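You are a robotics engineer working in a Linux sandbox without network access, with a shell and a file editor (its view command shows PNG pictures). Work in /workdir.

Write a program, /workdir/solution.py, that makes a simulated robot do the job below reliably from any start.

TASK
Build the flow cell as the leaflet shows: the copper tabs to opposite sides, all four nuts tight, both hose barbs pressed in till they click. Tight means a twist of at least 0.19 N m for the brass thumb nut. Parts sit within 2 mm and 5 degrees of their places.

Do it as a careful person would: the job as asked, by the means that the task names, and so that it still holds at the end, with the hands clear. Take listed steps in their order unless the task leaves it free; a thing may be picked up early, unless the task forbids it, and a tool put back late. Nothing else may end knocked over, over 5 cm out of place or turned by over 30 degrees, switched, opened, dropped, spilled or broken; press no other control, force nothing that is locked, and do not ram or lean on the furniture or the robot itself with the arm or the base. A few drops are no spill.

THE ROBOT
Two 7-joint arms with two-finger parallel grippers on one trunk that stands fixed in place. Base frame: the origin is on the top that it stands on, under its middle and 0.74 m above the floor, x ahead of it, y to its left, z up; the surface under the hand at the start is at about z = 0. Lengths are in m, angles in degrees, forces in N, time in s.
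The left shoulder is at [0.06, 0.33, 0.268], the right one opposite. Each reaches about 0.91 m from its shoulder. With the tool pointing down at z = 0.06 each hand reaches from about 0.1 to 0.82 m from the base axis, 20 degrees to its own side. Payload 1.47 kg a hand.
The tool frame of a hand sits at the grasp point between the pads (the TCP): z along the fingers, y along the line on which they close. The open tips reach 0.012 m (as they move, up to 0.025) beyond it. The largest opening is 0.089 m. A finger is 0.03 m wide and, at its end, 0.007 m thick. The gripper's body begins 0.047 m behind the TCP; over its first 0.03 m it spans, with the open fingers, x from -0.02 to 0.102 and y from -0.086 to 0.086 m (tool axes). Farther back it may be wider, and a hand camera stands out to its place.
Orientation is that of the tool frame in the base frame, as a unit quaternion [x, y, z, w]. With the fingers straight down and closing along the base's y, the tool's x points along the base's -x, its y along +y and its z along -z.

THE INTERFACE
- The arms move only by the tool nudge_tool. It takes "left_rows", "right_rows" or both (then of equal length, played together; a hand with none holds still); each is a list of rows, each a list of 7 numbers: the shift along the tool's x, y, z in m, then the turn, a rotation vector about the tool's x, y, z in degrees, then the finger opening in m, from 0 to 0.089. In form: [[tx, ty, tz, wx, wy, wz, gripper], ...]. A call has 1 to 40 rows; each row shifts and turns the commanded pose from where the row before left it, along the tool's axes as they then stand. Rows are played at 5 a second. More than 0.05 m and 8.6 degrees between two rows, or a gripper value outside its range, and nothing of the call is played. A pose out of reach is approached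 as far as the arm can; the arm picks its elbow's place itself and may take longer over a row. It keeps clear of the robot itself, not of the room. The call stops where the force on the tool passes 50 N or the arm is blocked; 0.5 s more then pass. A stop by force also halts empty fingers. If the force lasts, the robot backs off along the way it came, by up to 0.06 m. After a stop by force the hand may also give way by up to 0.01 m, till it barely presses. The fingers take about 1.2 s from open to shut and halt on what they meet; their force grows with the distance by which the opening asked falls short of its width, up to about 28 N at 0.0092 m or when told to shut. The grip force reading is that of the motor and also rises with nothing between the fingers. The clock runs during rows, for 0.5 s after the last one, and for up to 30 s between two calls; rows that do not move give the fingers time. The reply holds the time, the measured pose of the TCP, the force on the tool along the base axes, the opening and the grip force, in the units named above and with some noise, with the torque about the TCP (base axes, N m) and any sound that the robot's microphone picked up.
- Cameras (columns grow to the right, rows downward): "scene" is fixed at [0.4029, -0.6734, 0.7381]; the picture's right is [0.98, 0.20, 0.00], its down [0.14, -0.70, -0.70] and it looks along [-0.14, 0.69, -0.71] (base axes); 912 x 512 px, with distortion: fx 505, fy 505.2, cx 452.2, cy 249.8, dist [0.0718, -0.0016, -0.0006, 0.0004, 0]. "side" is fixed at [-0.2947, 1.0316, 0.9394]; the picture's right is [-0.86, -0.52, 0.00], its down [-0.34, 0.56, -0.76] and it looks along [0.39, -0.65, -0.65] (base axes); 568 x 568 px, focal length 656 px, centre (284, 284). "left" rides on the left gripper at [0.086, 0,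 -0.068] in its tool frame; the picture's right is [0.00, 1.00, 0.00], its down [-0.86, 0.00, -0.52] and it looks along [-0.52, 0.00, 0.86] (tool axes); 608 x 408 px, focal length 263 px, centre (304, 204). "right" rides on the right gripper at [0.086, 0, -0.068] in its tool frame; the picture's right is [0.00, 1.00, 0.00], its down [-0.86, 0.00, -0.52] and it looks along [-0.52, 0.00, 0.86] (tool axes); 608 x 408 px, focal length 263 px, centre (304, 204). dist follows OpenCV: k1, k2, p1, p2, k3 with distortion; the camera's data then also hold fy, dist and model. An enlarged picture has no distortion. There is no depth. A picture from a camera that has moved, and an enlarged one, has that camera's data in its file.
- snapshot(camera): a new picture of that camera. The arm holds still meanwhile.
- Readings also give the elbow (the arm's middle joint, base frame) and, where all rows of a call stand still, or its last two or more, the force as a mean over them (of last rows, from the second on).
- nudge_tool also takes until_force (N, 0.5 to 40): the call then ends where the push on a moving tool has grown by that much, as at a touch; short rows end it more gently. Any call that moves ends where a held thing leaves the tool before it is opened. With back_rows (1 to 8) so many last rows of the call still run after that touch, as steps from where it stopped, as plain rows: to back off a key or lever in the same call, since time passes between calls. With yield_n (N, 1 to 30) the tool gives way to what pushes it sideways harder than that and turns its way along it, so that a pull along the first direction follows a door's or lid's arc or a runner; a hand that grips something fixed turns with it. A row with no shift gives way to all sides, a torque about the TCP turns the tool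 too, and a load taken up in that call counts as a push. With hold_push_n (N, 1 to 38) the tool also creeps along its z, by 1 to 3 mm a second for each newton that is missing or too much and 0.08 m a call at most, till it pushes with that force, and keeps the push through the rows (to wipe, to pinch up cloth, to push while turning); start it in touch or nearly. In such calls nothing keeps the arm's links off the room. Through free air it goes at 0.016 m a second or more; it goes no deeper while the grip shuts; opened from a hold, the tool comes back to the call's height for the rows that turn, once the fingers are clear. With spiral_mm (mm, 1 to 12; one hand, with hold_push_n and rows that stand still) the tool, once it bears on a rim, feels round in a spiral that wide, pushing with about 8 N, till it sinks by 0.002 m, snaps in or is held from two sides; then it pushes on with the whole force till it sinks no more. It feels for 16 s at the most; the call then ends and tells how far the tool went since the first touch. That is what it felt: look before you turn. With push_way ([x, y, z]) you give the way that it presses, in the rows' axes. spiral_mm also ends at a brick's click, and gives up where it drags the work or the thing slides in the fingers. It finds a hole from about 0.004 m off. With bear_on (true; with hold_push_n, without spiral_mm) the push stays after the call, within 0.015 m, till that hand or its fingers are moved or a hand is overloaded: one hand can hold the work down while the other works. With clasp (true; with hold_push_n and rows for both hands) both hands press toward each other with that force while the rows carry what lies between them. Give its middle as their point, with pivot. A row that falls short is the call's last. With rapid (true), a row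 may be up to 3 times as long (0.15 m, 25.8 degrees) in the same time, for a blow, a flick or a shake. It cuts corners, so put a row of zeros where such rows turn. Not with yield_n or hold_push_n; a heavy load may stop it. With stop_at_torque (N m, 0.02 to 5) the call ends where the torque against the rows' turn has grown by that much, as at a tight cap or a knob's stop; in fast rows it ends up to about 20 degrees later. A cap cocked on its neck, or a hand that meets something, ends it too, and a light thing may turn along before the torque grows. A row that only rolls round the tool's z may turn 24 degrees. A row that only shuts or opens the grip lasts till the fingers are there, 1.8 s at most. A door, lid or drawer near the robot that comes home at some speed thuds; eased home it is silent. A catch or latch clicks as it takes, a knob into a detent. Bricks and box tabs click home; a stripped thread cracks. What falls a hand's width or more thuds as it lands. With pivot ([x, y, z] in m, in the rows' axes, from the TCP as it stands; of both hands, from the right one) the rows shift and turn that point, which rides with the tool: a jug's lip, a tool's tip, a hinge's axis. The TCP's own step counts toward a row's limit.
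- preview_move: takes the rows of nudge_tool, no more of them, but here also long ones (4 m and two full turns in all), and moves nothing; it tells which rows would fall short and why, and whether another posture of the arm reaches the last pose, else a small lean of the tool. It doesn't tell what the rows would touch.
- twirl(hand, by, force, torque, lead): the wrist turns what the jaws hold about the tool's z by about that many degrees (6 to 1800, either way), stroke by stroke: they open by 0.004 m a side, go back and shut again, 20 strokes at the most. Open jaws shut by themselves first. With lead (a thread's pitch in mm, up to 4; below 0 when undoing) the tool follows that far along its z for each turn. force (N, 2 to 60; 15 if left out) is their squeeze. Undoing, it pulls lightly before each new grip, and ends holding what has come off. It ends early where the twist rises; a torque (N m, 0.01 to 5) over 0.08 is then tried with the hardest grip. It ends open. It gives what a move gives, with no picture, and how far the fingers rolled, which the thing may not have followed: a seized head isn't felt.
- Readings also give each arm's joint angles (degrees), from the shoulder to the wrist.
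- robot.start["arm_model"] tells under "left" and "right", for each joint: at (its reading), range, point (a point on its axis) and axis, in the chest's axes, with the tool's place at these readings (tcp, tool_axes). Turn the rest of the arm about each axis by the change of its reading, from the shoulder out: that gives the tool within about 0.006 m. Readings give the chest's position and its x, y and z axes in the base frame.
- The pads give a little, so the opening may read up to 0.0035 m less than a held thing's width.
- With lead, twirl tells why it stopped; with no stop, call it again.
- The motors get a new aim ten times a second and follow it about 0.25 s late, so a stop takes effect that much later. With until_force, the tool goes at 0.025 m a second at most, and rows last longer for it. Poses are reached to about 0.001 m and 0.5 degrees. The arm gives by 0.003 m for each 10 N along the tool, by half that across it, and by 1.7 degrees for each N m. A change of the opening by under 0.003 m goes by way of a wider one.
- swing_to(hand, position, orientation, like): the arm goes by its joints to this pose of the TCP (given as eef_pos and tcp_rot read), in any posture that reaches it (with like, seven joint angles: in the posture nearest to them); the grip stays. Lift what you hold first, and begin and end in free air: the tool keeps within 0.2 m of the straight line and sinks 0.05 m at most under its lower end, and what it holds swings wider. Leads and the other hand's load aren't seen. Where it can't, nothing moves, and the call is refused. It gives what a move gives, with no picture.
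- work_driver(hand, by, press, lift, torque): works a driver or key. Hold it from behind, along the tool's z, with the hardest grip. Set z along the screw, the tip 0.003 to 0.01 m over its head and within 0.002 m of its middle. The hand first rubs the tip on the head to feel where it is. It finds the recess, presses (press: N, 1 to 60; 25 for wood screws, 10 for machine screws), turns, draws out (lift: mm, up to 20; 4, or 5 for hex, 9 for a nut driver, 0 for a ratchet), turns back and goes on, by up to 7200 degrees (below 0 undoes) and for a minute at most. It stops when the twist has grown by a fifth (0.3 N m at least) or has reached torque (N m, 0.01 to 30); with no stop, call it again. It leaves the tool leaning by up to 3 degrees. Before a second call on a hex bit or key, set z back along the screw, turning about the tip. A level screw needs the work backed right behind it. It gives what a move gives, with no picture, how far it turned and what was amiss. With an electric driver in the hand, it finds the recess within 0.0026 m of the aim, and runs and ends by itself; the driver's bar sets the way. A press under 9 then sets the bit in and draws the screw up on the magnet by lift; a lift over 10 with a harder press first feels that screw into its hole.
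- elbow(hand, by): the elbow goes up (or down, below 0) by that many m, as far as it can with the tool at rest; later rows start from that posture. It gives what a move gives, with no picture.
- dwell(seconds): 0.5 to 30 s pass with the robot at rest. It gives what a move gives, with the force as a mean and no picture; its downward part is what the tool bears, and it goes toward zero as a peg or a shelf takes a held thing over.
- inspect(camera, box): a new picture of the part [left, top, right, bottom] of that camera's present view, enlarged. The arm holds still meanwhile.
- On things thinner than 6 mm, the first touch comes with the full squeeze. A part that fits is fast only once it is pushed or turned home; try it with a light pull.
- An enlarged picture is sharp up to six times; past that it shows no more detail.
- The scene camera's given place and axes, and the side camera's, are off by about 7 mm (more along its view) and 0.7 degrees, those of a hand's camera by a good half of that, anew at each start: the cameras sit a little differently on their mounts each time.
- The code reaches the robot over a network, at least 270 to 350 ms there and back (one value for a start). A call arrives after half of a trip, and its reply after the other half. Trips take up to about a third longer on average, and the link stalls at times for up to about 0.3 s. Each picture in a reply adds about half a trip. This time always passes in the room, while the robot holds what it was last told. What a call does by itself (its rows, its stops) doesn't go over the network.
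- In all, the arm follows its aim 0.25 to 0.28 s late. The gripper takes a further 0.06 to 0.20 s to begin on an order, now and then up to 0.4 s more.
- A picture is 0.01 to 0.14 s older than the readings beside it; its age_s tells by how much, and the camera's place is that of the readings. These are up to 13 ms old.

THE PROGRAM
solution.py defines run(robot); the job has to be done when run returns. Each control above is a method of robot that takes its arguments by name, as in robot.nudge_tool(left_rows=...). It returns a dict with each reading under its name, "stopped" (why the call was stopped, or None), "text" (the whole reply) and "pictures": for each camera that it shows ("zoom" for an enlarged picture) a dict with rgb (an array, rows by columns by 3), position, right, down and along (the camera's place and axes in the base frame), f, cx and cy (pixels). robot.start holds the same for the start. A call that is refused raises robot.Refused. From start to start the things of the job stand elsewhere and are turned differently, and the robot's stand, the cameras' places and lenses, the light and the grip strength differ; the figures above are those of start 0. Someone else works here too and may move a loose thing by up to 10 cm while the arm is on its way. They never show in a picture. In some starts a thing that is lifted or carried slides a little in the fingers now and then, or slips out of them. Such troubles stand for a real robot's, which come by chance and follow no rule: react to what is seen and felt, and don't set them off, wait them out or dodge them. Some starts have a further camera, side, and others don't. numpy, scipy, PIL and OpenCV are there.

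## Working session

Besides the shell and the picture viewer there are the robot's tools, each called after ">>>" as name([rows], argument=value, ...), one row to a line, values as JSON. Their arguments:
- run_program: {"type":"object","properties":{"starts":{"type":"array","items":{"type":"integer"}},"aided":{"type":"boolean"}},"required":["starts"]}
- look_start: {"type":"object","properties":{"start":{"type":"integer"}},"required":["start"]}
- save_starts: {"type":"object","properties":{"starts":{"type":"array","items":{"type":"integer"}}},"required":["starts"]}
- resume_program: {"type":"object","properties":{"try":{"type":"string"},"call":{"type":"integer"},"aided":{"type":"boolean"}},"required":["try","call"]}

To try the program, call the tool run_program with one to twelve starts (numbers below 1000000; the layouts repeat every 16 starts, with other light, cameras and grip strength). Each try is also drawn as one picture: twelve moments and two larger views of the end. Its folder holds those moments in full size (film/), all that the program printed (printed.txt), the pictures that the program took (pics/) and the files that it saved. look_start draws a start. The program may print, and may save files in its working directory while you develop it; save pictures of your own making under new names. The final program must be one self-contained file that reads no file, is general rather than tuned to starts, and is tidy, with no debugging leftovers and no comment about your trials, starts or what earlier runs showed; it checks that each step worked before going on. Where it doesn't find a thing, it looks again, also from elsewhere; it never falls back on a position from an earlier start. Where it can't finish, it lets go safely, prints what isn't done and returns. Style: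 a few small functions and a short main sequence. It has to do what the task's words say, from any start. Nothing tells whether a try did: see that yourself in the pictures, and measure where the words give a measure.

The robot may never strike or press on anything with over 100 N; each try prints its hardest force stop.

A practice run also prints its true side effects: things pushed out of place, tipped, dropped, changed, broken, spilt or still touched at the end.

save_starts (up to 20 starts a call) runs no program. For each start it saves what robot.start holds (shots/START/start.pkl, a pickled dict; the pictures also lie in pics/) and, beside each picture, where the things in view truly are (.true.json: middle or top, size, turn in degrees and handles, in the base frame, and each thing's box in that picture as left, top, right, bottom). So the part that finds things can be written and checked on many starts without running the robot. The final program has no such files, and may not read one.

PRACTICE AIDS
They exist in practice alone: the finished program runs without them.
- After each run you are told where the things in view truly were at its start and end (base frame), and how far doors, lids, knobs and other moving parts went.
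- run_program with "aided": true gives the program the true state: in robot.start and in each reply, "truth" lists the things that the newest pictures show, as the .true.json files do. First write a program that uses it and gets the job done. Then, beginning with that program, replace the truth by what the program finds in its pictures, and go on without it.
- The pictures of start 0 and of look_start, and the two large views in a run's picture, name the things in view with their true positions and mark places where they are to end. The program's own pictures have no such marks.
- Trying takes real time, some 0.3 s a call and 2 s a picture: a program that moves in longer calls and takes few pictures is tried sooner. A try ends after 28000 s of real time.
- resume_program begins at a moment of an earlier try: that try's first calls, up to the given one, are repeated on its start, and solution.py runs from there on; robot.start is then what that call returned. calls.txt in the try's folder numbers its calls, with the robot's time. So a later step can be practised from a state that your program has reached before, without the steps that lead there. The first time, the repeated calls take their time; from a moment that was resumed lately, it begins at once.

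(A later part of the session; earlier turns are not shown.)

```bash
cd /workdir && for s in 49 50 51 53 54 56 57 59 60 61 62 63; do echo "== $s"; grep -E "seated|TROUBLE" runs/030_start$s/log.txt | grep -E "barb|seated|nut" | cut -c1-170; done
```

```text
== 49
225 458s seated (-0.2 -0.2 21.3 y0.1 t0.0) False
255 514s seated (0.3 -0.0 22.6 y-179.9 t0.2) False
286 568s seated (-0.1 0.3 34.0 y0.0 t0.1) False
316 617s seated (-0.1 -0.4 39.4 y-179.8 t0.2) False
347 678s seated (-0.1 0.2 42.4 y179.9 t0.0) False
377 729s seated (0.1 -0.1 43.6 y0.3 t0.2) False
406 775s seated (-0.5 -0.3 56.5 y179.8 t0.0) False
436 830s seated (-0.2 0.0 58.3 y-0.3 t0.1) False
468 889s seated (0.2 0.0 63.6 y179.6 t0.1) False
470 899s reseated (-0.2 -0.4 63.3 y-179.9 t0.2)
516 1003s seated (53.0 33.0 74.6 y-60.0 t0.0) False
584 1144s seated (-51.5 -33.3 75.1 y120.3 t0.0) False
614 1197s seated (52.9 -33.2 75.2 y-19.9 t0.2) False
644 1252s seated (-51.9 33.6 74.4 y-180.0 t0.0) False
675 1307s seated (52.6 33.3 88.6 y-60.1 t0.0) False
707 1378s seated (-52.4 -33.2 89.2 y-60.2 t0.0) False
739 1443s seated (52.5 -33.2 88.5 y160.0 t0.1) False
774 1510s seated (-52.0 33.4 88.6 y120.1 t0.1) False
930 2585s seated (18.5 -0.6 80.2 y-40.0 t0.0) True
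960 2638s seated (-17.7 0.5 80.6 y-80.0 t0.2) True
== 50
204 428s seated (-0.2 0.5 21.5 y-0.1 t0.2) False
234 485s seated (-0.7 0.1 22.3 y-179.7 t0.2) False
264 532s seated (-0.0 -0.2 46.3 y0.3 t0.2) False
266 543s reseated (-0.1 -0.2 36.3 y-0.3 t0.3)
296 595s seated (-0.3 -0.4 38.3 y0.2 t0.0) False
327 651s seated (-0.3 -0.1 42.2 y180.0 t0.1) False
358 709s seated (-0.2 0.7 43.7 y-0.2 t0.1) False
388 761s seated (-0.0 -0.1 57.2 y-180.0 t0.0) False
418 818s seated (-0.0 0.1 58.7 y-0.0 t0.3) False
448 869s seated (0.3 -0.1 62.9 y0.0 t0.2) False
450 878s reseated (-0.2 -0.2 62.7 y-0.1 t0.2)
492 952s seated (53.7 32.7 90.2 y-59.9 t0.5) False
530 1013s seated (52.5 33.1 75.2 y-19.8 t0.0) False
560 1071s seated (-52.2 -33.1 75.1 y-60.0 t0.2) False
592 1135s seated (52.6 -33.3 75.0 y120.0 t0.1) False
623 1188s seated (-52.4 33.5 74.8 y79.8 t0.2) False
652 1238s seated (52.3 33.3 89.1 y119.8 t0.2) False
681 1290s seated (-52.4 -32.8 89.0 y-179.8 t0.0) False
713 1354s seated (52.2 -33.2 88.2 y60.3 t0.1) False
746 1424s seated (-51.9 33.4 88.2 y119.9 t0.2) False
908 2523s seated (17.8 -0.1 80.3 y19.7 t0.2) True
937 2567s seated (-18.2 -0.6 80.4 y40.4 t0.1) True
== 51
125 245s seated (0.4 -0.2 22.1 y0.1 t0.1) False
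155 303s seated (-0.4 0.0 22.5 y-179.9 t0.0) False
185 358s seated (-0.5 -0.1 36.0 y-0.1 t0.0) False
220 425s seated (-0.2 -0.3 36.9 y-179.9 t0.0) False
252 489s seated (-0.1 -0.3 43.0 y0.2 t0.1) False
282 545s seated (-0.6 0.0 43.2 y0.3 t0.2) False
312 592s seated (-0.1 0.4 55.8 y180.0 t0.0) False
343 648s seated (-0.0 0.5 60.1 y-179.8 t0.2) False
385 724s seated (-0.1 -0.0 63.1 y-0.2 t0.3) False
387 734s reseated (0.0 -0.5 63.1 y0.0 t0.4)
432 815s seated (52.5 33.2 74.4 y120.2 t0.0) False
465 886s seated (-52.2 -32.8 75.2 y80.1 t0.0) False
499 961s seated (52.2 -32.6 74.6 y-80.1 t0.2) False
532 1018s seated (-52.9 34.2 74.8 y-100.1 t0.0) False
551 1052s TROUBLE putting in the nut the right hand fell short
579 1098s seated (52.3 32.8 88.4 y-159.9 t0.1) False
583 1103s TROUBLE putting in the nut it is not seen in its place
627 1188s seated (-53.1 -32.8 88.5 y0.1 t0.1) False
657 1239s seated (52.3 -33.0 88.5 y-140.3 t0.2) False
688 1298s seated (-52.5 33.6 88.8 y-160.0 t0.0) False
797 2148s seated (17.8 -0.3 79.6 y179.9 t0.2) True
843 2248s seated (-17.9 -0.8 80.2 y60.3 t0.5) False
846 2253s TROUBLE putting in the barb it has not clicked
870 2302s seated (-18.7 -0.6 79.9 y126.2 t0.3) True
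== 53
208 426s seated (-0.6 -0.2 21.3 y-0.0 t0.2) False
240 487s seated (0.6 -0.1 22.4 y-179.7 t0.5) False
292 588s seated (-0.1 -0.2 35.8 y-0.1 t0.2) False
322 636s seated (-0.1 0.1 38.2 y0.1 t0.1) False
352 686s seated (-0.6 -0.2 41.6 y-0.0 t0.0) False
382 739s seated (-0.0 0.1 43.4 y-179.9 t0.0) False
411 784s seated (-0.3 -0.2 56.5 y179.9 t0.1) False
440 830s seated (-0.0 0.1 58.9 y0.0 t0.1) False
470 875s seated (0.2 -0.1 64.5 y0.0 t0.4) False
472 885s reseated (-0.4 -0.7 63.8 y-0.1 t0.2)
551 1065s seated (52.8 32.8 74.5 y-60.0 t0.2) False
584 1131s seated (-52.3 -33.4 85.1 y179.8 t0.2) False
624 1223s seated (52.5 -33.3 75.2 y120.1 t0.1) False
654 1275s seated (-52.0 32.7 74.8 y160.0 t0.0) False
698 1359s seated (52.4 33.2 88.7 y-0.1 t0.1) False
727 1409s seated (-52.3 -33.7 88.8 y-19.9 t0.1) False
756 1458s seated (52.2 -33.7 88.4 y119.9 t0.0) False
786 1512s seated (-52.1 32.9 88.2 y-80.0 t0.1) False
930 2501s seated (18.6 -0.6 79.7 y-20.1 t0.3) True
959 2555s seated (-17.5 -0.1 80.5 y40.2 t0.1) True
== 54
194 406s seated (0.3 0.0 21.2 y-0.3 t0.1) False
224 463s seated (-0.7 -0.6 22.4 y-0.2 t0.0) False
265 539s seated (0.6 0.6 36.6 y179.8 t0.0) False
297 594s seated (-0.2 -0.2 36.9 y-179.9 t0.1) False
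328 647s seated (0.0 0.2 43.4 y179.7 t0.2) False
360 703s seated (-0.6 0.0 43.2 y0.0 t0.1) False
390 754s seated (0.0 -0.0 55.7 y-179.9 t0.1) False
419 800s seated (-0.1 -0.0 58.4 y180.0 t0.3) False
449 852s seated (-0.4 0.0 64.7 y0.1 t0.1) False
451 861s reseated (-0.1 -0.1 63.2 y-0.2 t0.1)
489 938s seated (52.9 32.3 74.5 y139.6 t0.0) False
519 991s seated (-52.6 -33.3 74.8 y-59.9 t0.0) False
561 1070s seated (51.3 -33.2 74.3 y140.1 t0.0) False
591 1127s seated (-52.7 33.1 74.6 y-140.1 t0.5) False
622 1180s seated (52.2 33.7 88.1 y80.2 t0.1) False
653 1243s seated (-52.1 -33.2 88.9 y59.9 t0.3) False
686 1303s seated (52.4 -33.4 88.2 y-119.8 t0.6) False
721 1364s seated (-52.5 33.4 88.3 y-160.1 t0.1) False
872 2365s seated (17.6 -1.0 79.9 y40.1 t0.2) True
903 2425s seated (-17.6 0.4 79.8 y139.8 t0.2) True
== 56
168 368s seated (-0.0 -0.1 20.4 y-0.2 t0.1) False
200 425s seated (0.2 -0.2 22.7 y-0.1 t0.2) False
230 473s seated (0.3 -0.2 35.3 y-0.1 t0.1) False
264 543s seated (-0.2 0.3 38.1 y179.8 t0.0) False
294 600s seated (-0.1 0.1 41.8 y0.2 t0.0) False
324 650s seated (-0.4 0.4 43.2 y179.9 t0.0) False
354 705s seated (0.1 -0.2 56.2 y179.8 t0.1) False
387 775s seated (0.2 -0.0 59.8 y-0.4 t0.2) False
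417 830s seated (-0.0 -0.4 65.5 y-179.9 t0.1) False
419 840s reseated (-0.1 0.4 63.6 y-180.0 t0.2)
459 929s seated (52.7 33.6 74.1 y-159.9 t0.1) False
491 1001s seated (-52.4 -32.8 73.6 y140.1 t0.0) False
522 1057s seated (52.3 -33.4 75.1 y-100.1 t0.1) False
623 1241s seated (-52.5 33.1 74.6 y179.9 t0.3) False
652 1286s seated (52.1 33.5 88.6 y140.4 t0.1) False
683 1352s seated (-52.3 -33.4 88.3 y60.0 t0.2) False
712 1399s seated (52.4 -33.4 88.3 y-160.1 t0.0) False
742 1456s seated (-52.8 33.6 88.2 y-139.9 t0.1) False
892 2486s seated (19.0 -2.7 81.1 y119.9 t0.4) False
895 2491s TROUBLE putting in the barb it has not clicked
917 2527s seated (17.8 1.3 79.2 y134.6 t0.3) True
946 2581s seated (-17.5 -0.6 79.5 y100.1 t0.0) True
== 57
210 413s seated (0.0 -0.1 26.2 y-0.1 t0.1) False
212 423s reseated (-0.4 -0.6 24.5 y0.9 t0.3)
257 510s seated (0.2 0.1 19.3 y0.0 t0.1) False
293 595s seated (0.2 -0.1 22.2 y179.8 t0.1) False
392 777s seated (-0.5 0.0 34.4 y-179.9 t0.2) False
491 959s seated (0.2 -0.1 40.3 y-0.4 t0.0) False
493 969s reseated (-0.2 -0.9 36.9 y1.3 t0.0)
527 1026s seated (0.0 0.3 44.3 y179.9 t0.2) False
529 1036s reseated (0.9 -0.1 40.2 y-179.9 t0.7)
559 1083s seated (-0.2 -0.2 42.6 y-0.1 t0.1) False
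588 1130s seated (0.3 -0.2 56.9 y180.0 t0.1) False
621 1185s seated (-0.3 -0.2 58.3 y-0.2 t0.2) False
652 1234s seated (-0.2 0.0 63.7 y-0.1 t0.0) False
654 1244s reseated (-0.1 -0.2 62.8 y0.0 t0.1)
691 1309s seated (52.4 33.0 74.9 y-39.7 t0.1) False
723 1360s seated (-52.2 -33.8 74.9 y80.1 t0.0) False
756 1427s seated (52.3 -33.2 74.5 y-60.3 t0.1) False
813 1526s seated (-52.7 32.9 74.4 y140.1 t0.1) False
842 1578s seated (51.6 33.2 88.5 y59.9 t0.2) False
873 1630s seated (-52.4 -33.2 89.5 y-159.9 t0.0) False
905 1692s seated (52.4 -33.0 87.6 y59.9 t0.1) False
931 1734s TROUBLE putting in the nut it slipped out of the fingers
955 1783s TROUBLE putting in the nut it has to be gripped anew
990 1855s TROUBLE putting in the nut it has to be gripped anew
1021 1916s TROUBLE putting in the nut the fingers missed it
1048 1955s seated (-52.4 33.3 89.7 y-0.0 t0.1) False
1120 3062s TROUBLE turning a nut it does not go down
1292 4774s seated (17.5 0.3 78.7 y20.0 t0.2) True
1325 4851s seated (-17.1 0.5 79.7 y-180.0 t0.3) True
== 59
124 251s seated (-0.2 -0.2 23.0 y0.1 t0.0) False
126 261s reseated (-0.6 -0.6 22.8 y-0.2 t0.6)
156 314s seated (-0.5 -0.2 23.1 y180.0 t0.1) False
193 395s seated (0.3 0.1 36.2 y0.1 t0.1) False
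225 451s seated (-0.2 -0.3 37.7 y-180.0 t0.2) False
255 498s seated (-0.1 0.1 43.5 y179.9 t0.0) False
285 555s seated (0.0 -0.0 43.8 y179.9 t0.4) False
314 603s seated (-0.3 -0.0 57.4 y-179.8 t0.2) False
343 651s seated (0.1 -0.1 58.2 y-180.0 t0.0) False
373 704s seated (0.2 -0.6 62.9 y-0.0 t0.1) False
375 714s reseated (0.3 0.5 63.0 y-0.2 t0.1)
415 790s seated (52.2 33.1 74.6 y139.7 t0.1) False
445 848s seated (-52.3 -33.8 74.8 y-0.2 t0.2) False
475 902s seated (52.7 -33.3 74.7 y-140.0 t0.2) False
505 957s seated (-52.5 33.0 75.0 y179.8 t0.0) False
535 1012s seated (52.3 33.3 88.6 y80.2 t0.2) False
565 1068s seated (-52.3 -33.0 89.7 y-40.1 t0.2) False
594 1120s seated (52.1 -33.1 88.4 y159.8 t0.0) False
614 1153s TROUBLE putting in the nut the fingers missed it
641 1198s seated (-52.4 33.2 89.6 y79.9 t0.0) False
760 2068s seated (17.5 0.4 80.1 y-119.7 t0.2) True
790 2121s seated (-19.2 0.0 79.4 y-39.5 t0.1) True
== 60
122 240s seated (0.1 0.1 20.8 y0.0 t0.3) False
215 412s seated (0.0 0.1 23.0 y180.0 t0.1) False
250 482s seated (0.2 0.2 36.9 y-179.7 t0.0) False
282 536s seated (-0.1 0.1 37.8 y-179.9 t0.0) False
312 590s seated (0.1 -0.0 42.4 y-0.1 t0.1) False
342 642s seated (0.1 -0.5 43.6 y-0.0 t0.1) False
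371 687s seated (-0.1 0.2 56.4 y179.9 t0.0) False
413 768s seated (0.0 0.2 59.8 y0.2 t0.1) False
445 827s seated (-0.1 -0.1 63.7 y-180.0 t0.2) False
447 836s reseated (-0.1 -0.2 63.2 y-179.9 t0.3)
493 930s seated (52.3 32.8 73.6 y140.1 t0.0) False
527 1004s seated (-51.9 -32.9 74.6 y-40.0 t0.1) False
564 1070s seated (52.4 -33.0 74.4 y40.2 t0.0) False
594 1123s seated (-52.3 33.5 74.1 y100.0 t0.0) False
625 1182s seated (53.0 32.5 86.6 y80.0 t0.5) False
659 1259s seated (-52.4 -33.4 88.4 y-119.9 t0.3) False
695 1336s seated (52.4 -33.2 87.7 y20.3 t0.0) False
729 1396s TROUBLE putting in the nut it has to be gripped anew
772 1487s seated (-52.4 33.3 88.0 y-79.8 t0.2) False
883 2327s seated (17.8 0.1 79.1 y40.0 t0.1) True
918 2402s seated (-17.9 -0.1 79.8 y80.1 t0.2) True
== 61
192 416s seated (-0.0 -0.2 22.0 y0.0 t0.2) False
225 486s seated (0.2 0.1 22.5 y-0.0 t0.1) False
259 562s seated (0.1 -0.3 36.8 y0.0 t0.1) False
291 619s seated (0.0 0.0 38.6 y-179.9 t0.1) False
321 669s seated (-0.5 -0.3 43.0 y-179.9 t0.1) False
351 720s seated (-0.2 0.0 43.3 y0.4 t0.4) False
381 768s seated (-0.3 -0.3 56.7 y-179.9 t0.1) False
410 817s seated (-0.2 -0.2 58.6 y179.9 t0.2) False
440 867s seated (-0.7 -0.3 63.5 y0.0 t0.1) False
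442 877s reseated (0.1 -0.5 63.3 y-0.1 t0.2)
495 1010s seated (52.4 33.1 75.9 y-160.0 t0.4) False
525 1076s seated (-52.4 -33.3 74.6 y-60.0 t0.1) False
557 1150s seated (51.9 -33.3 75.2 y100.0 t0.0) False
587 1201s seated (-52.4 33.1 74.7 y20.0 t0.0) False
618 1258s seated (52.3 33.3 88.4 y60.3 t0.2) False
640 1302s TROUBLE putting in the nut the fingers missed it
667 1353s seated (-52.4 -33.2 88.6 y-59.8 t0.0) False
703 1432s seated (52.0 -33.2 88.1 y20.2 t0.1) False
732 1477s seated (-52.2 33.3 88.2 y-19.9 t0.0) False
878 2449s seated (18.2 -0.7 79.3 y-99.9 t0.2) True
907 2501s seated (-17.8 0.4 80.0 y40.0 t0.0) True
== 62
121 252s seated (0.0 0.6 19.9 y-0.1 t0.1) False
152 316s seated (0.0 -0.0 22.6 y-179.8 t0.1) False
183 379s seated (0.6 -0.1 35.7 y0.1 t0.2) False
213 436s seated (0.3 -0.2 37.6 y-0.1 t0.3) False
247 499s seated (-0.3 -0.3 42.3 y-0.1 t0.0) False
277 551s seated (0.2 -0.1 43.1 y179.7 t0.1) False
307 606s seated (-0.1 0.4 56.5 y-179.9 t0.2) False
336 660s seated (-0.4 0.1 58.9 y-179.9 t0.1) False
391 766s seated (-0.1 -0.2 63.8 y0.0 t0.3) False
393 776s reseated (0.3 -0.4 63.3 y0.0 t0.1)
430 844s seated (52.7 33.3 74.5 y20.3 t0.1) False
460 894s seated (-52.3 -33.1 74.8 y-60.4 t0.2) False
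516 992s seated (52.2 -33.4 74.4 y-140.0 t0.0) False
546 1041s seated (-52.2 33.0 73.9 y-60.0 t0.3) False
576 1096s seated (52.6 33.0 88.4 y180.0 t0.0) False
606 1148s seated (-52.3 -32.9 88.1 y80.0 t0.3) False
636 1203s seated (52.4 -33.4 87.6 y-79.8 t0.3) False
665 1252s seated (-52.2 33.4 88.7 y-99.8 t0.0) False
840 2365s seated (18.8 -2.3 78.8 y120.1 t0.3) False
843 2370s TROUBLE putting in the barb it has not clicked
865 2404s seated (17.6 -0.4 79.1 y106.1 t0.2) True
896 2456s seated (-17.7 0.5 80.6 y160.0 t0.2) True
== 63
189 398s seated (-0.2 -0.3 21.2 y-0.1 t0.1) False
219 456s seated (-0.4 -0.3 22.4 y179.9 t0.1) False
249 505s seated (-0.2 -0.0 35.3 y0.1 t0.3) False
279 558s seated (-0.1 0.6 38.0 y-180.0 t0.2) False
309 604s seated (0.2 0.3 43.0 y0.1 t0.0) False
339 657s seated (0.2 -0.2 42.9 y180.0 t0.2) False
368 703s seated (0.1 -0.4 55.4 y179.8 t0.1) False
397 756s seated (0.6 0.1 59.5 y0.2 t0.0) False
427 804s seated (-0.2 -0.0 63.2 y-0.1 t0.1) False
429 813s reseated (0.1 -0.4 63.1 y-0.2 t0.1)
466 874s seated (51.9 32.8 74.8 y-160.2 t0.1) False
498 934s seated (-52.4 -33.1 87.6 y179.9 t0.3) False
529 989s seated (52.7 -33.4 74.7 y179.7 t0.1) False
561 1050s seated (-52.0 33.4 74.2 y-160.1 t0.1) False
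590 1101s seated (52.4 33.2 89.0 y-160.0 t0.0) False
624 1163s seated (-52.3 -33.2 89.2 y179.9 t0.0) False
654 1217s seated (53.0 -33.2 88.2 y120.3 t0.0) False
681 1274s TROUBLE putting in the nut the fingers missed it
700 1310s TROUBLE putting in the nut it is not where it seemed to be
767 1447s TROUBLE putting in the nut it has to be gripped anew
802 1511s seated (-52.0 33.2 88.7 y-99.9 t0.2) False
943 2516s seated (17.5 0.1 79.8 y-100.0 t0.0) True
972 2573s seated (-18.9 -0.3 79.8 y99.8 t0.1) True
```

```bash
cd /workdir && cat src/f_steps.py src/g_main.py
```

```text
# ---------------------------------------------------------------- looking

SWEEPS = {'left': ((90, (.1, .3, .5, .7, .9)), (-90, (.4, .2, 0))), 'right': ((-90, (-.2, -.4, -.6)), (90, (-.3, -.1, .1)))}


def survey(bench):
    """Takes pictures along the whole bench, each time from other places, and maps what is free of it."""
    offset, views = ((.36, 0, 0), (.31, -.06, 0), (.4, .05, 0))[bench.surveys % 3], []
    bench.surveys += 1
    for hand in sorted(bench.hands, key=lambda hand: hand is not bench.busy):
        hand.grip, own = OPEN, []
        for yaw, places in SWEEPS[hand.name]:
            for y in places:
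                with suppress(Trouble):
                    bench.travel(hand, hand.facing(offset + y * Y, yaw, 41, .48))
                    own.append(hand.look())
        if own:
            hand.lens.tint = np.median(np.concatenate([view.bench_samples() for view in own]), 0)[:2]
        views += own
    if not views:
        raise Trouble('the hands get nowhere to look round')
    chart(bench, views)
    return views


def chart(bench, views):
    """Notes the wall, big things, and where the bench top has small parts at most; far from the base, nothing counts as free."""
    heights, top = bulky(views, WHOLE_BENCH)[::4, ::4], overlay(views, WHOLE_BENCH, 'bench') > .6
    bench.wall, grid = WHOLE_BENCH[top.sum(1) * CELL > .25, 0, 0].max(initial=.6), WHOLE_BENCH[::4, ::4]
    if bench.able:
        heights = np.maximum(heights, .2 * (np.abs(grid[..., 1] - bench.base.pose.p[1]) > .64))
    lowest = cv2.erode(heights, np.ones((3, 3)))
    sides = [grid[(lowest < z - .03) & (z < heights)] + (z - .03) * Z for z in np.arange(.04, .28, .02)]
    bench.tall = np.concatenate([(grid + heights[..., None] * Z)[heights > 0], *sides])
    blots = cv2.connectedComponents(np.uint8(~top))[1]
    room = cv2.distanceTransform(np.uint8(top | (np.bincount(blots.ravel())[blots] < 400)), cv2.DIST_L2, 5) * CELL
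    bench.vacant = WHOLE_BENCH[::8, ::8][room[::8, ::8] > .06]
    note('wall', bench.wall)  #D


def calibrate(bench, hand):
    """Looks at the base from several sides: tells where it is, and how the hand's camera sits."""
    views, places, pose = [], [], bench.base.pose
    for slant, reach, aside in ((36, .22, .07), (48, .25, 0), (36, .22, -.07), (26, .2, 0), (40, .21, 0)):
        with suppress(Trouble):
            places.append(bench.viewpoint(hand, pose.p + .04 * Z, slant, reach, places, aside))
    if len(places) < 4:
        return
    for place in sorted(places, key=lambda place: wrap(place.yaw - hand.bearing(place))):
        with suppress(Trouble):
            bench.travel(hand, place)
            views.append(hand.look(bench.base.cloud))
    for reaches in ((.01, .008, .006, .005, .004), (.004, .003, .003, .002), FINE, FINE):
        pose, share = fit('base', pose, views, FLAT, reaches, lens=hand.lens)
    note('calibrated', hand.name, len(views), pose, share, hand.lens.error.p * 1e3, np.degrees(turn_of(hand.lens.error.R)) * 10)  #D
    dump('calib', views=views, start=bench.base.pose)  #D
    if share > .6 and len(views) > 3:
        bench.base.pose = pose
        bench.able.append(hand)
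    else:
        hand.lens.error = Pose()


def find_base(bench):
    """Finds the base, with its x axis to the robot's left, and calibrates the cameras on it."""
    for _ in range(3):
        views, bench.base = survey(bench), None
        spots = [pose for _, pose in spot('base', views, WHOLE_BENCH, (0,))
                 if bench.plausible('base', pose) and min(apart(pose, Pose(hand.shoulder)) for hand in bench.hands) < .6]
        pose, share = max([(pose, base_likeness(pose, views)) for pose in spots[:12]], key=share_of, default=(None, 0))
        note('base', pose, share)  #D
        if share > .38:
            bench.base = Thing('base', pose)
            for hand in sorted(bench.hands, key=lambda hand: hand is not bench.busy):
                calibrate(bench, hand)
            if bench.able:
                return views
    raise Trouble('the base is not found')


def list_parts(bench, views):
    """Lists the parts that are still wanted where the views show them."""
    chart(bench, views)
    bench.loose = []
    for kind in sorted(set(bench.wanted), key=lambda kind: (kind in ROUND, kind)):
        found = []
        for score, pose in spot(kind, views, WHOLE_BENCH):
            doubts = sum(thing.kind == kind and thing.coincides(pose) for thing in bench.absent)
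            found.append((-score * .4 ** (doubts + (apart(pose, bench.base.pose) > .55)), pose))
        for cost, pose in by_cost(found):
            if sum(thing.kind == kind for thing in bench.loose) < bench.wanted.count(kind) and bench.plausible(kind, pose):
                bench.loose.append(Thing(kind, pose))
                note('listed', kind, pose, -cost)  #D


def guess(bench, thing, views, expected):
    """Where wide views show a thing that was expected somewhere; three or more also show one that lies askew."""
    centre = expected.out(middle(thing.kind))
    if len(views) > 2:
        found = [pose for _, pose in hunt(thing.kind, views, bench.things(thing), centre)]
    else:
        spots = spot(thing.kind, views, level(centre[:2], (.16, .16), CELL), np.arange(0, .1 if expected.p[2] > .023 else .02, .013))
        found = [pose for _, pose in by_cost([(score * (3 * apart(pose, expected) - 1), pose) for score, pose in spots])]
    note('sighted', thing.kind, found[:3])  #D
    return next((pose for pose in found if bench.plausible(thing.kind, pose, thing)), expected)


def stations(bench, first, thing):
    """Takes a hand from place to place round a thing, and then the other hand; yields the hand at each."""
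    for hand in sorted(bench.able, key=lambda hand: hand is not first):
        places = []
        for slant, reach in ((42, .27),) * 4 + ((30, .27), (52, .33)):
            hand.grip = OPEN
            with suppress(Refusal):
                places.append(bench.viewpoint(hand, thing.middle, slant, reach, places))
                bench.travel(hand, places[-1])
                yield hand


def merit(fitted):
    """How much a fit says: a barb's edges show less well than others, and a small ring is met by chance."""
    pose, share, kind = fitted
    return share + .04 * (kind == 'barb') - (.05 + .1 * (10 < pose.tilt < 80)) * (kind == 'washer')


def locate(bench, first, thing):
    """Looks at a thing from two sides or more, and follows it if it was moved; tells if it was made out."""
    expected, wide, close, best = thing.pose, [], [], (thing.pose, 0, thing.kind)
    kinds = {'washer', 'barb'} & {*bench.wanted} if thing.kind in ('washer', 'barb') else {thing.kind}
    for count, hand in enumerate(islice(stations(bench, first, thing), 4), 1):
        wide.append(hand.look())
        thing.pose = guess(bench, thing, wide, expected)
        close.append(hand.look(thing.cloud))
        if count > 1:
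            dump(thing.kind, wide=wide, close=close, rough=thing.pose, expected=expected, covers=bench.covers(thing), known=[[t.kind, t.pose] for t in bench.things(thing)])  #D
            views = [near if near.inside(near.project(thing.cloud)).mean() > .7 else far for near, far in zip(close, wide)][-3:]
            fits = [(*estimate(kind, thing.pose, wide[-3:], views, bench.covers(thing), count > 2), kind) for kind in sorted(kinds)]
            best = max((best[0], best[1] - .06, best[2]), *fits, key=merit)
            note('measured', fits)  #D
            for view in views: sketch(best[2], view, [(best[2], best[0])], bench.covers(thing))  #D
            if merit(best) > .72 - .05 * (count > 2):
                break
    pose, _, kind = best
    if merit(best) > .45:
        thing.kind, thing.pose, thing.snags = kind, pose, np.r_[thing.snags, clutter(wide, kind, pose)]
    return merit(best) > .45


def measure(bench, thing, target=None):
    """Measures a loose part with the hand that is likely to take it."""
    listed = Thing(thing.kind, thing.pose)
    hand = bench.plan(thing, target)[0] or min(bench.able, key=lambda hand: abs(apart(Pose(hand.shoulder), thing.pose) - .4))
    if not locate(bench, hand, thing):
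        bench.loose = [other for other in bench.loose if other is not thing and not (thing.dropped and other.kind == thing.kind)]
        bench.absent.append(listed)
        raise Trouble('it is not where it seemed to be')
    if thing.kind != listed.kind:
        raise Trouble(f'what was taken for it is a {thing.kind}')


def follow_base(bench):
    """Finds the base again, near its place or by what lies on top of it."""
    views = [hand.look() for hand in islice(stations(bench, bench.busy, bench.base), 2)]
    top, before = [thing for thing in (bench.base, *bench.built) if thing.kind not in ROUND][-1], bench.base.pose
    spots = spot(top.kind, views, level(before.p[:2], (.16, .16), CELL), top.pose.p[2:]) if views else []
    fits = [(before, .45)]
    for pose in [before] + [pose for _, pose in spots[:3]]:
        bench.move_base(Pose(pose.p, rot('z', wrap(2 * (pose.yaw - before.yaw)) / 2) @ before.R))
        fits.append(polish('base', bench.base.pose, views, bench.covers(), 0, FLAT))
        bench.move_base(fit('base', bench.base.pose, views, FLAT, COARSE, covers=bench.covers())[0])
        fits.append(polish('base', bench.base.pose, views, bench.covers(), 4, FLAT))
    note('followed', before, fits)  #D
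    bench.move_base(max(fits, key=share_of)[0])
    for view in views: sketch('followed', view, [('base', bench.base.pose)], bench.covers())  #D


def track(bench, mark, view, thing):
    """Measures where the cell stands, by its base or its end plate, while thing hides a part of it."""
    covers = [(other.pose, SOLIDS[other.kind]) for other in (*bench.built, thing) if other is not mark]
    pose, share = polish(mark.kind, mark.pose, [view], covers, 8, NEAR)
    if share < .55:
        rough = fit(mark.kind, mark.pose, [view], FLAT, COARSE[2:], covers=covers)[0]
        further, more = polish(mark.kind, rough, [view], covers, 8, FLAT)
        pose, share = (further, more) if more > share + .1 else (pose, share)
    note('mark', pose, share)  #D
    if share < .45:
        sketch('lost' + thing.kind, view, [(mark.kind, pose)])  #D
        raise Trouble('the cell is not made out')
    bench.move_base(pose @ mark.pose.inverse() @ bench.base.pose)


def sight_cell(bench, hand, thing):
    """Measures the cell anew, and a part on or over it; tells if that part was made out."""
    mark = next((other for other in bench.built if other.kind == 'end plate'), bench.base)
    view, place, held = hand.look(np.r_[thing.cloud, mark.cloud]), bench.base.pose.inverse() @ thing.pose, thing is bench.load
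    dump('cell', view=view, base=bench.base.pose, kind=thing.kind, pose=thing.pose, covers=bench.covers(thing), held=held)  #D
    if thing.kind != 'end plate':
        track(bench, mark, view, thing)
    thing.pose = thing.pose if held else bench.base.pose @ place
    give = FREE / 10 if held else UPRIGHT if thing.kind in ROUND else SEATED
    pose, share = polish(thing.kind, thing.pose, [view], bench.covers(thing), 16, give)
    if thing.kind in ROUND and held and abs(pose.p[2] - thing.pose.p[2]) < .003:
        pose = fit(thing.kind, Pose([*pose.p[:2], thing.pose.p[2]], pose.R), [view], LEVEL, (.003, .002, *FINE))[0]
    note('cell', thing.kind, bench.base.pose.inverse() @ pose, share, 'world', pose, 'moved', np.linalg.norm(pose.p - thing.pose.p) * 1e3)  #D
    sketch('cell' + thing.kind, view, [(thing.kind, pose), (mark.kind, mark.pose)])  #D
    if share > .5:
        thing.pose = levelled(pose, 2.5 if held and thing.kind not in ROUND else 5)
    return share > .5


# ---------------------------------------------------------------- handling

def lower(hand, goal, force=4):
    """Goes to goal by touch, the last of the way slowly; tells how far before it the hand was stopped."""
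    if np.linalg.norm(goal.p - hand.aim.p) < .008 or not hand.move(backed(goal, .005), step=.004, until_force=force):
        hand.move(goal, step=.001, until_force=force)
    return (goal.p - hand.pose.p) @ goal.R[:, 2]


def approach(bench, thing, target):
    """Brings a hand over a measured thing, ready to grip it; gives that hand and its grip, if there is a way."""
    for _ in range(6):
        hand, grip = bench.plan(thing, target)
        if not hand:
            break
        hand.grip, tool = grip.width + PLAY, thing.pose @ grip.pose
        thing.failures.append((hand, tool.R))
        note('plan', hand.name, grip.cost, grip.pose, grip.width, grip.final, tool)  #D
        with suppress(Refusal):
            bench.travel(hand, backed(tool, .075), tool)
            return hand, grip
    return None, None


def way_out(bench, thing):
    """The level shift that takes a part farthest from the things round it, and that has not failed at this place."""
    points = np.r_[bench.obstacles(thing), thing.snags]
    points = points[np.linalg.norm((points - thing.middle)[:, :2], axis=1) < .15]
    shifts = rot('z', np.arange(0, 360, 15)) @ X * .04
    crowding = np.array([sum(np.exp(-thing.gap(points - shift * part) / .006).sum() for part in (.3, .6, 1)) for shift in shifts])
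    repeats = sum(unit(shifts) @ unit(shift) > .6 for pose, shift in thing.drags if apart(pose, thing.pose) < .006)
    return shifts[np.argmin(crowding + 1e4 * repeats)]


def drag(bench, thing):
    """Pulls a part away from what hems it in, with the finger tips pressed on its top."""
    shift, points, thing.failures = way_out(bench, thing), bench.obstacles(thing), []
    flat = thing.kind not in ROUND and thing.pose.tilt < 45
    width, yaw = (.062, thing.pose.yaw + 90) if flat else (.002, np.degrees(np.arctan2(shift[1], shift[0])) + 90)
    top = [*(thing.middle + .1 * shift)[:2], thing.cloud[:, 2].max() + tip(width)]
    tools = [(hand, Pose(top, down(yaw + spin))) for hand in bench.able for spin in range(0, 360, 180 if flat else 45)]
    ways = [(hand.strain(tool, tool + shift), hand, tool) for hand, tool in tools if bench.free(hand, tool, width, points, -.002)]
    thing.drags.append((thing.pose, shift))
    for _, hand, tool in by_cost(ways)[:4]:
        hand.grip = width
        note('drag', hand.name, tool, shift * 1e3)  #D
        with suppress(Refusal):
            bench.travel(hand, tool + .03 * Z, tool, tool + shift)
            hand.move(Pose([*tool.p[:2], tip(width)], tool.R), step=.002, until_force=4)
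            pressed = hand.aim + -.004 * Z
            hand.move(pressed, pressed + shift, step=.004)
            thing.pose, thing.snags = thing.pose + shift / 2, np.zeros((0, 3))
            return hand.shift(hand.aim + .04 * Z, step=.01)


def take(bench, thing, target=None):
    """Grips a measured thing; if it lies on the stack, with the finger tips clear of the plate under it."""
    on_base = bench.base.gap(thing.middle) < .004
    hand, grip = approach(bench, thing, target) if on_base or len(thing.failures) < 3 else (None, None)
    if not hand:
        if thing.kind in ROUND or not on_base:
< truncated lines 272-284 >
...- GRIPS[thing.kind][1], 0) if stacked else 0))
    note('early', early * 1e3)  #D
    if early > .0025:
        tips = product(np.linspace(-.014, .014, 12), np.array([1, -1]) * (grip.width / 2 + .008), [tip(grip.width) - .003])
        thing.snags = np.r_[thing.snags, hand.pose.out(list(tips))]
    if early > (.0055 if thing.kind == 'graphite' else .0035):
        raise Trouble('the fingers meet something beside it')
    if early > .001:
        hand.move(backed(hand.aim, .0005))
    if not hand.squeeze(grip.width) or abs(hand.width - grip.width) > (.004 if grip.final else .009):
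        hand.set_grip(max(grip.width, hand.width) + PLAY)
        raise Trouble('the fingers missed it')
    thing.holders.append(hand)
    bench.load, bench.grip, thing.dropped, thing.failures = thing, grip._replace(width=hand.width), False, []
    bench.held = grip.pose.inverse() + hand.pose.into(tool.p) * [1, 0, 1]


def lift(bench):
    """Takes the load up, and off the studs if it is among them."""
    hand = bench.busy
    hand.shift(hand.aim + .01 * Z, step=.005)
    points = (hand.pose @ bench.held).out(corners(SOLIDS[bench.load.kind]))
    if bench.base.gap(points).min() < .01:
        hand.shift(hand.aim + max(.01, .112 - points[:, 2].min()) * Z, step=.015)
    else:
        hand.shift(backed(hand.aim, .03))


def release(bench, height=0):
    """Lets go of the load and takes the hand up."""
    hand, thing = bench.busy, bench.load
    thing.pose, thing.snags, bench.load = hand.pose @ bench.held, np.zeros((0, 3)), None
    hand.set_grip(bench.grip.width + .007)
    hand.shift(backed(hand.aim, .014), step=.005)
    hand.shift(hand.aim + max(.04, height - hand.aim.p[2]) * Z)


def laying(bench, place, yaw, limit):
    """The tool's pose that has the load on the bench top, as level as it gets with the tool tilted by limit at most."""
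    R, kind = rot('z', yaw) @ bench.held.R.T, bench.load.kind
    R = turned(unit(np.cross(R[:, 2], -Z)) * max(np.arccos(np.clip(-R[2, 2], -1, 1)) - np.radians(limit), 0)) @ R
    lowest = np.r_[bench.held.out(skin(kind)[0] + middle(kind)), corners(fingers(bench.grip.width))] @ R[2]
    return Pose(place - [*R[:2] @ bench.held.out(middle(kind)), lowest.min()], R)


def set_down(bench):
    """Puts the load on a vacant piece of the bench, near the base."""
    lift(bench)
    hand, thing, places, points = bench.busy, bench.load, bench.vacant, bench.obstacles(bench.load)
    for other in bench.things(thing):
        places = places[other.gap(places) > .06]
    cost = np.linalg.norm(places - bench.base.pose.p, axis=1) + .5 * np.linalg.norm(places - hand.pose.p, axis=1)
    cost += 3 * sum(np.maximum(.28 - np.linalg.norm((places - arm.shoulder)[:, :2], axis=1), 0) for arm in bench.hands)
    cost += 3 * np.maximum(.22 - places[:, 0], 0) + 3 * np.maximum(places[:, 0] - bench.base.pose.p[0] - .12, 0)
    cost += 3 * np.maximum(.14 - KDTree(points[points[:, 2] > .05, :2]).query(places[:, :2])[0], 0)
    for limit in LEANS:
        tools = [(5 * cost[i], laying(bench, places[i], yaw, limit)) for i in np.argsort(cost)[:40:2] for yaw in range(0, 360, 30)]
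        for effort, tool in by_cost([(far + bench.effort(hand, tool, bench.grip.width, points), tool) for far, tool in tools])[:15:5]:
            note('set down', effort, tool)  #D
            if effort < np.inf and bench.load:
                with suppress(Refusal):
                    bench.travel(hand, tool + .04 * Z, tool)
                    lower(hand, tool + -.003 * Z)
                    return release(bench)
    raise Trouble('there is no room to put it down')


def tool_for(bench, seat, height):
    """The tool's pose that has the load over its seat at some height."""
    return bench.base.pose @ Pose([*seat.p[:2], height], seat.R) @ bench.held.inverse()


def load_height(bench):
    return (bench.busy.pose @ bench.held).p[2]


def firm(bench):
    """If the load still sits in the fingers as it was gripped, by their opening."""
    return abs(bench.busy.width - bench.grip.width) < .002


def line_up(bench):
    """Measures how the load sits in the fingers, and the cell under it."""
    hand, thing = bench.busy, bench.load
    thing.pose = hand.pose @ bench.held
    if hand.width < bench.grip.width - .006 or not sight_cell(bench, hand, thing):
        raise Trouble('it is no longer well held')
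    bench.held = hand.pose.inverse() @ thing.pose


def enter(bench, seat, entry):
    """Brings the load over its pins or its hole, lines it up by sight and feels it in."""
    hand, drift = bench.busy, np.zeros(3)
    lift(bench)
    bench.travel(hand, tool_for(bench, seat, .112), tool_for(bench, seat, seat.p[2]))
    line_up(bench)
    for radius in (.0025, .003, .004):
        if hand.move(tool_for(bench, seat, entry + .006), step=.01, until_force=6) and load_height(bench) > entry + .008:
            raise Trouble('something is in the way')
        line_up(bench)
        goal = tool_for(bench, seat, entry - .005)
        hand.shift(goal + .008 * Z)
        hand.move(goal, step=.001, until_force=8)
        note('entry', bench.base.pose.inverse() @ hand.pose @ bench.held)  #D
        for _ in range(2):
            if entry - .003 <= load_height(bench) < entry + .003 and firm(bench):
                hand.rub(goal + -drift, radius)
                drift += .8 * (hand.pose.p - goal.p) * [1, 1, 0]
                note('rubbed', bench.base.pose.inverse() @ hand.pose @ bench.held)  #D
        if load_height(bench) < entry - .003:
            return bench.move_base(bench.base.pose + (hand.pose.p - goal.p))
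    raise Trouble('it does not go in')


def settle(bench, seat):
    """Lowers the load to its seat by touch, presses a barb in, works a plate down, and lets go; tells if it clicked."""
    hand, thing, height = bench.busy, bench.load, seat.p[2]
    if load_height(bench) > height + .009:
        hand.move(tool_for(bench, seat, height + .005), step=.003, until_force=10)
    for force in (8, 14, 22, 30) if thing.kind == 'barb' else (5,):
        hand.move(tool_for(bench, seat, height - .002 - force / 2500), step=.001, until_force=force)
        clicked = hand.clicked
        if clicked:
            break
    note('seated', bench.base.pose.inverse() @ hand.pose @ bench.held, hand.clicked)  #D
    stuck = thing.kind not in ('washer', 'barb') and load_height(bench) > height + .0035 and firm(bench)
    if stuck or thing.kind == 'end plate':
        hand.rub(tool_for(bench, seat, max(height - .0025, load_height(bench) - .005)), .003, 2.2 * (thing.kind not in ROUND))
        hand.move(tool_for(bench, seat, height - .003), step=.001, until_force=5)
        note('reseated', bench.base.pose.inverse() @ hand.pose @ bench.held)  #D
    if load_height(bench) > height + .005 and thing.kind != 'washer' and firm(bench):
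        raise Trouble('it does not go down')
    release(bench, .15)
    thing.pose = bench.base.pose @ seat
    return clicked


def excess(bench, thing, seat):
    """How far a measured thing stands above its seat at its worst corner; infinitely, if it is not over it."""
    pose, points = bench.base.pose.inverse() @ thing.pose, corners(SOLIDS[thing.kind][:1])
    turn = abs(wrap(pose.yaw - seat.yaw))
    turn = 0 if thing.kind in ROUND else turn if thing.kind == 'collector' else min(turn, 180 - turn)
    over = apart(pose, seat) < .0025 and pose.R[2, 2] > .996 and turn < 4 and pose.p[2] > seat.p[2] - .003
    return (pose.out(points) - seat.out(points))[:, 2].max() if over else np.inf


def in_place(bench, thing, seat):
    slack = .001 + .0002 * len(thing.holders) if thing.kind == 'end plate' else .0028
    note('excess', excess(bench, thing, seat) * 1e3)  #D
    return excess(bench, thing, seat) < slack


def recover(bench):
    """After a mishap: puts down what is still held, and gets the hand clear."""
    hand, thing = bench.busy, bench.load
    if thing:
        with suppress(Trouble):
            hand.set_grip(hand.grip)
            if hand.holding:
                return set_down(bench)
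    if bench.load:
        with suppress(Trouble):
            hand.set_grip(hand.grip)
            if hand.holding:
                lower(hand, hand.aim + -load_height(bench) * Z)
            release(bench)
        bench.load, thing.dropped, thing.pose = None, True, Pose([*thing.pose.p[:2], .035], rot('z', thing.pose.yaw))
    elif hand.pose.p[2] < .13:
        with suppress(Trouble):
            hand.shift(backed(hand.aim, .03), step=.01)
            hand.shift(hand.aim + .03 * Z)


def persist(bench, what, step, *arguments):
    """Repeats a step till it has worked; after a mishap near the base, which may have slid, it finds that again."""
    for _ in range(16):
        try:
            return step(bench, *arguments)
        except Trouble as trouble:
            print(f'{what}: {trouble}')
            note('TROUBLE', what, trouble)  #D
            near = bench.base.gap(bench.busy.pose.p) < .05
            recover(bench)
            if near:
                with suppress(Trouble):
                    follow_base(bench)
    raise Trouble(f'{what} did not work')


def uncover(bench, thing):
    """Lays a graphite plate flat on the bench if it lies on other things; tells if it did."""
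    if thing in bench.loose:
        measure(bench, thing)
        if thing.pose.tilt > 5 or thing.pose.p[2] > .005:
            take(bench, thing)
            set_down(bench)
            return True


def pick(bench, kind):
    """A loose part of some kind, first one that lies on top of others; looks round if none is known."""
    if not any(thing.kind == kind for thing in bench.loose):
        list_parts(bench, survey(bench))
    things = [thing for thing in bench.loose if thing.kind == kind]
    if not things:
        raise Trouble('none is in sight')
    return max(things, key=lambda thing: (thing.dropped, bench.base.gap(thing.middle) < .01, thing.pose.p[2] > .023))


def install(bench, kind, seat, entry):
    """Fetches a part and puts it in its place."""
    thing = pick(bench, kind)
    note('====', kind, thing.pose)  #D
    measure(bench, thing, bench.base.pose @ seat)
    if kind == 'barb' or not in_place(bench, thing, seat):
        entered = seat.p[2] + excess(bench, thing, seat) < entry - .003
        take(bench, thing, bench.base.pose @ seat)
        effort, pose = bench.delivery(bench.busy, thing, bench.held, bench.base.pose @ seat)
        if not bench.grip.final or effort == np.inf:
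            raise Trouble('it has to be gripped anew')
        facing = bench.base.pose.inverse() @ (Pose(pose.p, rot('z', thing.pose.yaw)) if entered else pose)
        if not entered:
            enter(bench, facing, entry)
        if not settle(bench, facing) and kind == 'barb' and not entered:
            raise Trouble('it has not clicked')
        if not (locate if kind == 'end plate' else sight_cell)(bench, bench.busy, thing) or not in_place(bench, thing, seat):
            raise Trouble('it is not seen in its place')
    thing.pose = bench.base.pose @ seat
    bench.loose.remove(thing)
    bench.wanted.remove(kind)
    bench.built.append(thing)


def nut_grip(bench, nut):
    """The hand and its tool's pose that turn a nut most easily."""
    ways, points = [], bench.obstacles(nut)
    for hand in bench.able:
        tools = [nut.pose @ grasp('nut', spin) for spin in range(0, 360, 30)]
        strains = [min(hand.strain(tool), 6) for tool in tools]
        ways += [(strain + 2 * np.mean(strains) + .5 * (hand is not bench.busy), hand, tool)
                 for strain, tool in zip(strains, tools) if bench.free(hand, tool + .002 * Z, .036, points, 0)]
    if not ways:
        raise Trouble('no hand gets at it')
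    return by_cost(ways)[0][1:]


def screw(bench, nut, torque):
    """Turns a nut down till its twist reaches torque; tells how far it turned."""
    hand, tool = nut_grip(bench, nut)
    hand.grip, rolled, place = .036, 0, bench.base.pose.into(nut.pose.p)
    bench.travel(hand, tool + .03 * Z, tool)
    if sight_cell(bench, hand, nut) and abs(nut.pose.p[2] - place[2]) > .002:
        place[2] = np.clip(nut.pose.p[2], NUT_DOWN, NUT_UP)
    for _ in range(5):
        nut.pose = bench.base.pose @ Pose(place)
        if lower(hand, Pose((nut.pose @ grasp('nut', 0)).p, down(hand.pose.yaw + 180))) > .003:
            raise Trouble('the fingers do not get round it')
        reply = hand.call('twirl', hand=hand.name, by=1500, lead=1, force=15, torque=torque)
        hand.grip, rolled = .036, rolled + reply['fingers rolled']
        place[2] = nut.pose.p[2] = max(place[2] - reply['fingers rolled'] / 360e3, NUT_DOWN)
        if 'twist' in str(reply['stopped']) and place[2] < NUT_DOWN + .0035:
            hand.shift(hand.aim + .01 * Z, step=.005)
            hand.shift(hand.aim + .025 * Z)
            return rolled
    raise Trouble('it does not go down')
# ---------------------------------------------------------------- the job

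def seat(height, place=(0, 0), yaw=0):
    return Pose(np.array([*place, height]) / 1000, rot('z', yaw))


PLATES = [('collector', seat(19), .069), ('graphite', seat(22), .069), ('gasket', seat(34), .069),
          ('membrane', seat(36.5), .069), ('gasket', seat(40.5), .069), ('graphite', seat(43), .069),
          ('collector', seat(55, yaw=180), .069), ('insulator', seat(58), .069), ('end plate', seat(63), .0945)]
WASHERS = [('washer', seat(75, stud), .0945) for stud in STUDS]
NUTS = [('nut', seat(1000 * NUT_UP, stud), .0945) for stud in STUDS]
BARBS = [('barb', seat(80.5, port), .089) for port in PORTS]
SNUG, TIGHT = .08, .26


def prepare(bench):
    """Finds the base and the parts, and takes the graphite plates off what they may cover."""
    list_parts(bench, find_base(bench))
    plates = [thing for thing in bench.loose if thing.kind == 'graphite']
    if any([persist(bench, 'uncovering the parts', uncover, plate) for plate in plates]):
        list_parts(bench, survey(bench))


def tighten(bench):
    """Runs the nuts down, then tightens them crosswise till none turns any more."""
    nuts = [thing for thing in bench.built if thing.kind == 'nut']
    for torque in (SNUG, TIGHT, TIGHT, TIGHT):
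        if max([persist(bench, 'turning a nut', screw, nut, torque) for nut in nuts]) < 90 and torque == TIGHT:
            break


def put_in(bench, parts):
    for part in parts:
        persist(bench, f'putting in the {part[0]}', install, *part)


def run(robot):
    robot = Logged(robot)  #D
    bench, tight = Bench(robot), False
    bench.wanted = [kind for kind, _, _ in PLATES + WASHERS + NUTS + BARBS]
    try:
        prepare(bench)
        put_in(bench, PLATES + WASHERS + NUTS)
        tighten(bench)
        tight = True
        put_in(bench, BARBS)
        print('The flow cell is built.')
    except Trouble as trouble:
        print(f'Stopped: {trouble}. Not put in: {", ".join(bench.wanted)}.' + ' The nuts are not tight.' * (not tight))
    for hand in bench.hands:
        with suppress(Trouble):
            bench.park(hand)
```

```bash
cd /workdir && for s in 49 50 51 53 54 56 57 59 60 61 62 63; do echo "== $s"; grep -E "twirl" runs/030_start$s/log.txt | grep -v -E "^[0-9]+ [0-9]+s twirl " | head -1 | cut -c1-400; done | head -8; grep -E "twirl" runs/030_start57/log.txt | head -6 | cut -c1-600
```

```text
== 49
784 1589s     r twirl 0 {'by': 1500, 'lead': 1, 'force': 15, 'torque': 0.08} (276.9 332.2 118.1 y-90.5 t0.4) F [-0.4  0.1 -0.4] w39.2/0 J  {'fingers rolled': 960.0, 'strokes': 6} 
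== 50
756 1500s     r twirl 0 {'by': 1500, 'lead': 1, 'force': 15, 'torque': 0.08} (276.9 331.7 119.3 y-79.5 t0.9) F [0.4 0.5 0.6] w40.1/0 J  {'fingers rolled': 950.0, 'strokes': 6} 
== 51
698 1376s     l twirl 0 {'by': 1500, 'lead': 1, 'force': 15, 'torque': 0.08} (277.4 -68.4 117.6 y140.6 t0.8) F [ 0.   0.7 -0.1] w38.7/0 J  {'fingers rolled': 1030.0, 'strokes': 7} 
== 53
796 1586s     r twirl 0 {'by': 1500, 'lead': 1, 'force': 15, 'torque': 0.08} (276.7 231.7 119.4 y-80.2 t0.7) F [ 0.2 -0.3  0.2] w38.9/0 J  {'fingers rolled': 920.0, 'strokes': 6} 
1060 2047s     l twirl 0 {'by': 1500, 'lead': 1, 'force': 15, 'torque': 0.08} (226.1 381.1 119.2 y-120.1 t0.5) F [-0.5 -0.6  0.2] w38.7/0 J  {'fingers rolled': 690.0, 'strokes': 8} 
1062 2109s     l twirl 0 {'by': 1500, 'lead': 1, 'force': 15, 'torque': 0.08} (226.6 381.2 115.5 y-120.9 t0.8) F [-0.1 -0.3 -0.5] w39.1/0 J  {'fingers rolled': 900.0, 'strokes': 6} 
1064 2169s     l twirl 0 {'by': 1500, 'lead': 1, 'force': 15, 'torque': 0.08} (226.8 381.0 114.5 y58.4 t0.6) F [-0.1  0.3  0.1] w39.5/0 J  {'stopped': 'the twist at the wrist rose to the torque asked for', 'fingers rolled': 584.0, 'strokes': 6} 
1074 2251s     r twirl 0 {'by': 1500, 'lead': 1, 'force': 15, 'torque': 0.08} (294.5 278.0 119.3 y-110.0 t0.8) F [ 0.6  0.3 -0.3] w38.8/0 J  {'fingers rolled': 1040.0, 'strokes': 7} 
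1076 2313s     r twirl 0 {'by': 1500, 'lead': 1, 'force': 15, 'torque': 0.08} (294.5 278.7 115.1 y-100.2 t0.7) F [ 0.4 -0.7 -0.7] w39.0/0 J  {'fingers rolled': 890.0, 'strokes': 6} 
1078 2340s     r twirl 0 {'by': 1500, 'lead': 1, 'force': 15, 'torque': 0.08} (294.3 278.1 114.6 y3.7 t0.3) F [0.  0.6 0.2] w39.5/0 J  {'stopped': 'the twist at the wrist rose to the torque asked for', 'fingers rolled': 135.0, 'strokes': 3} 
```

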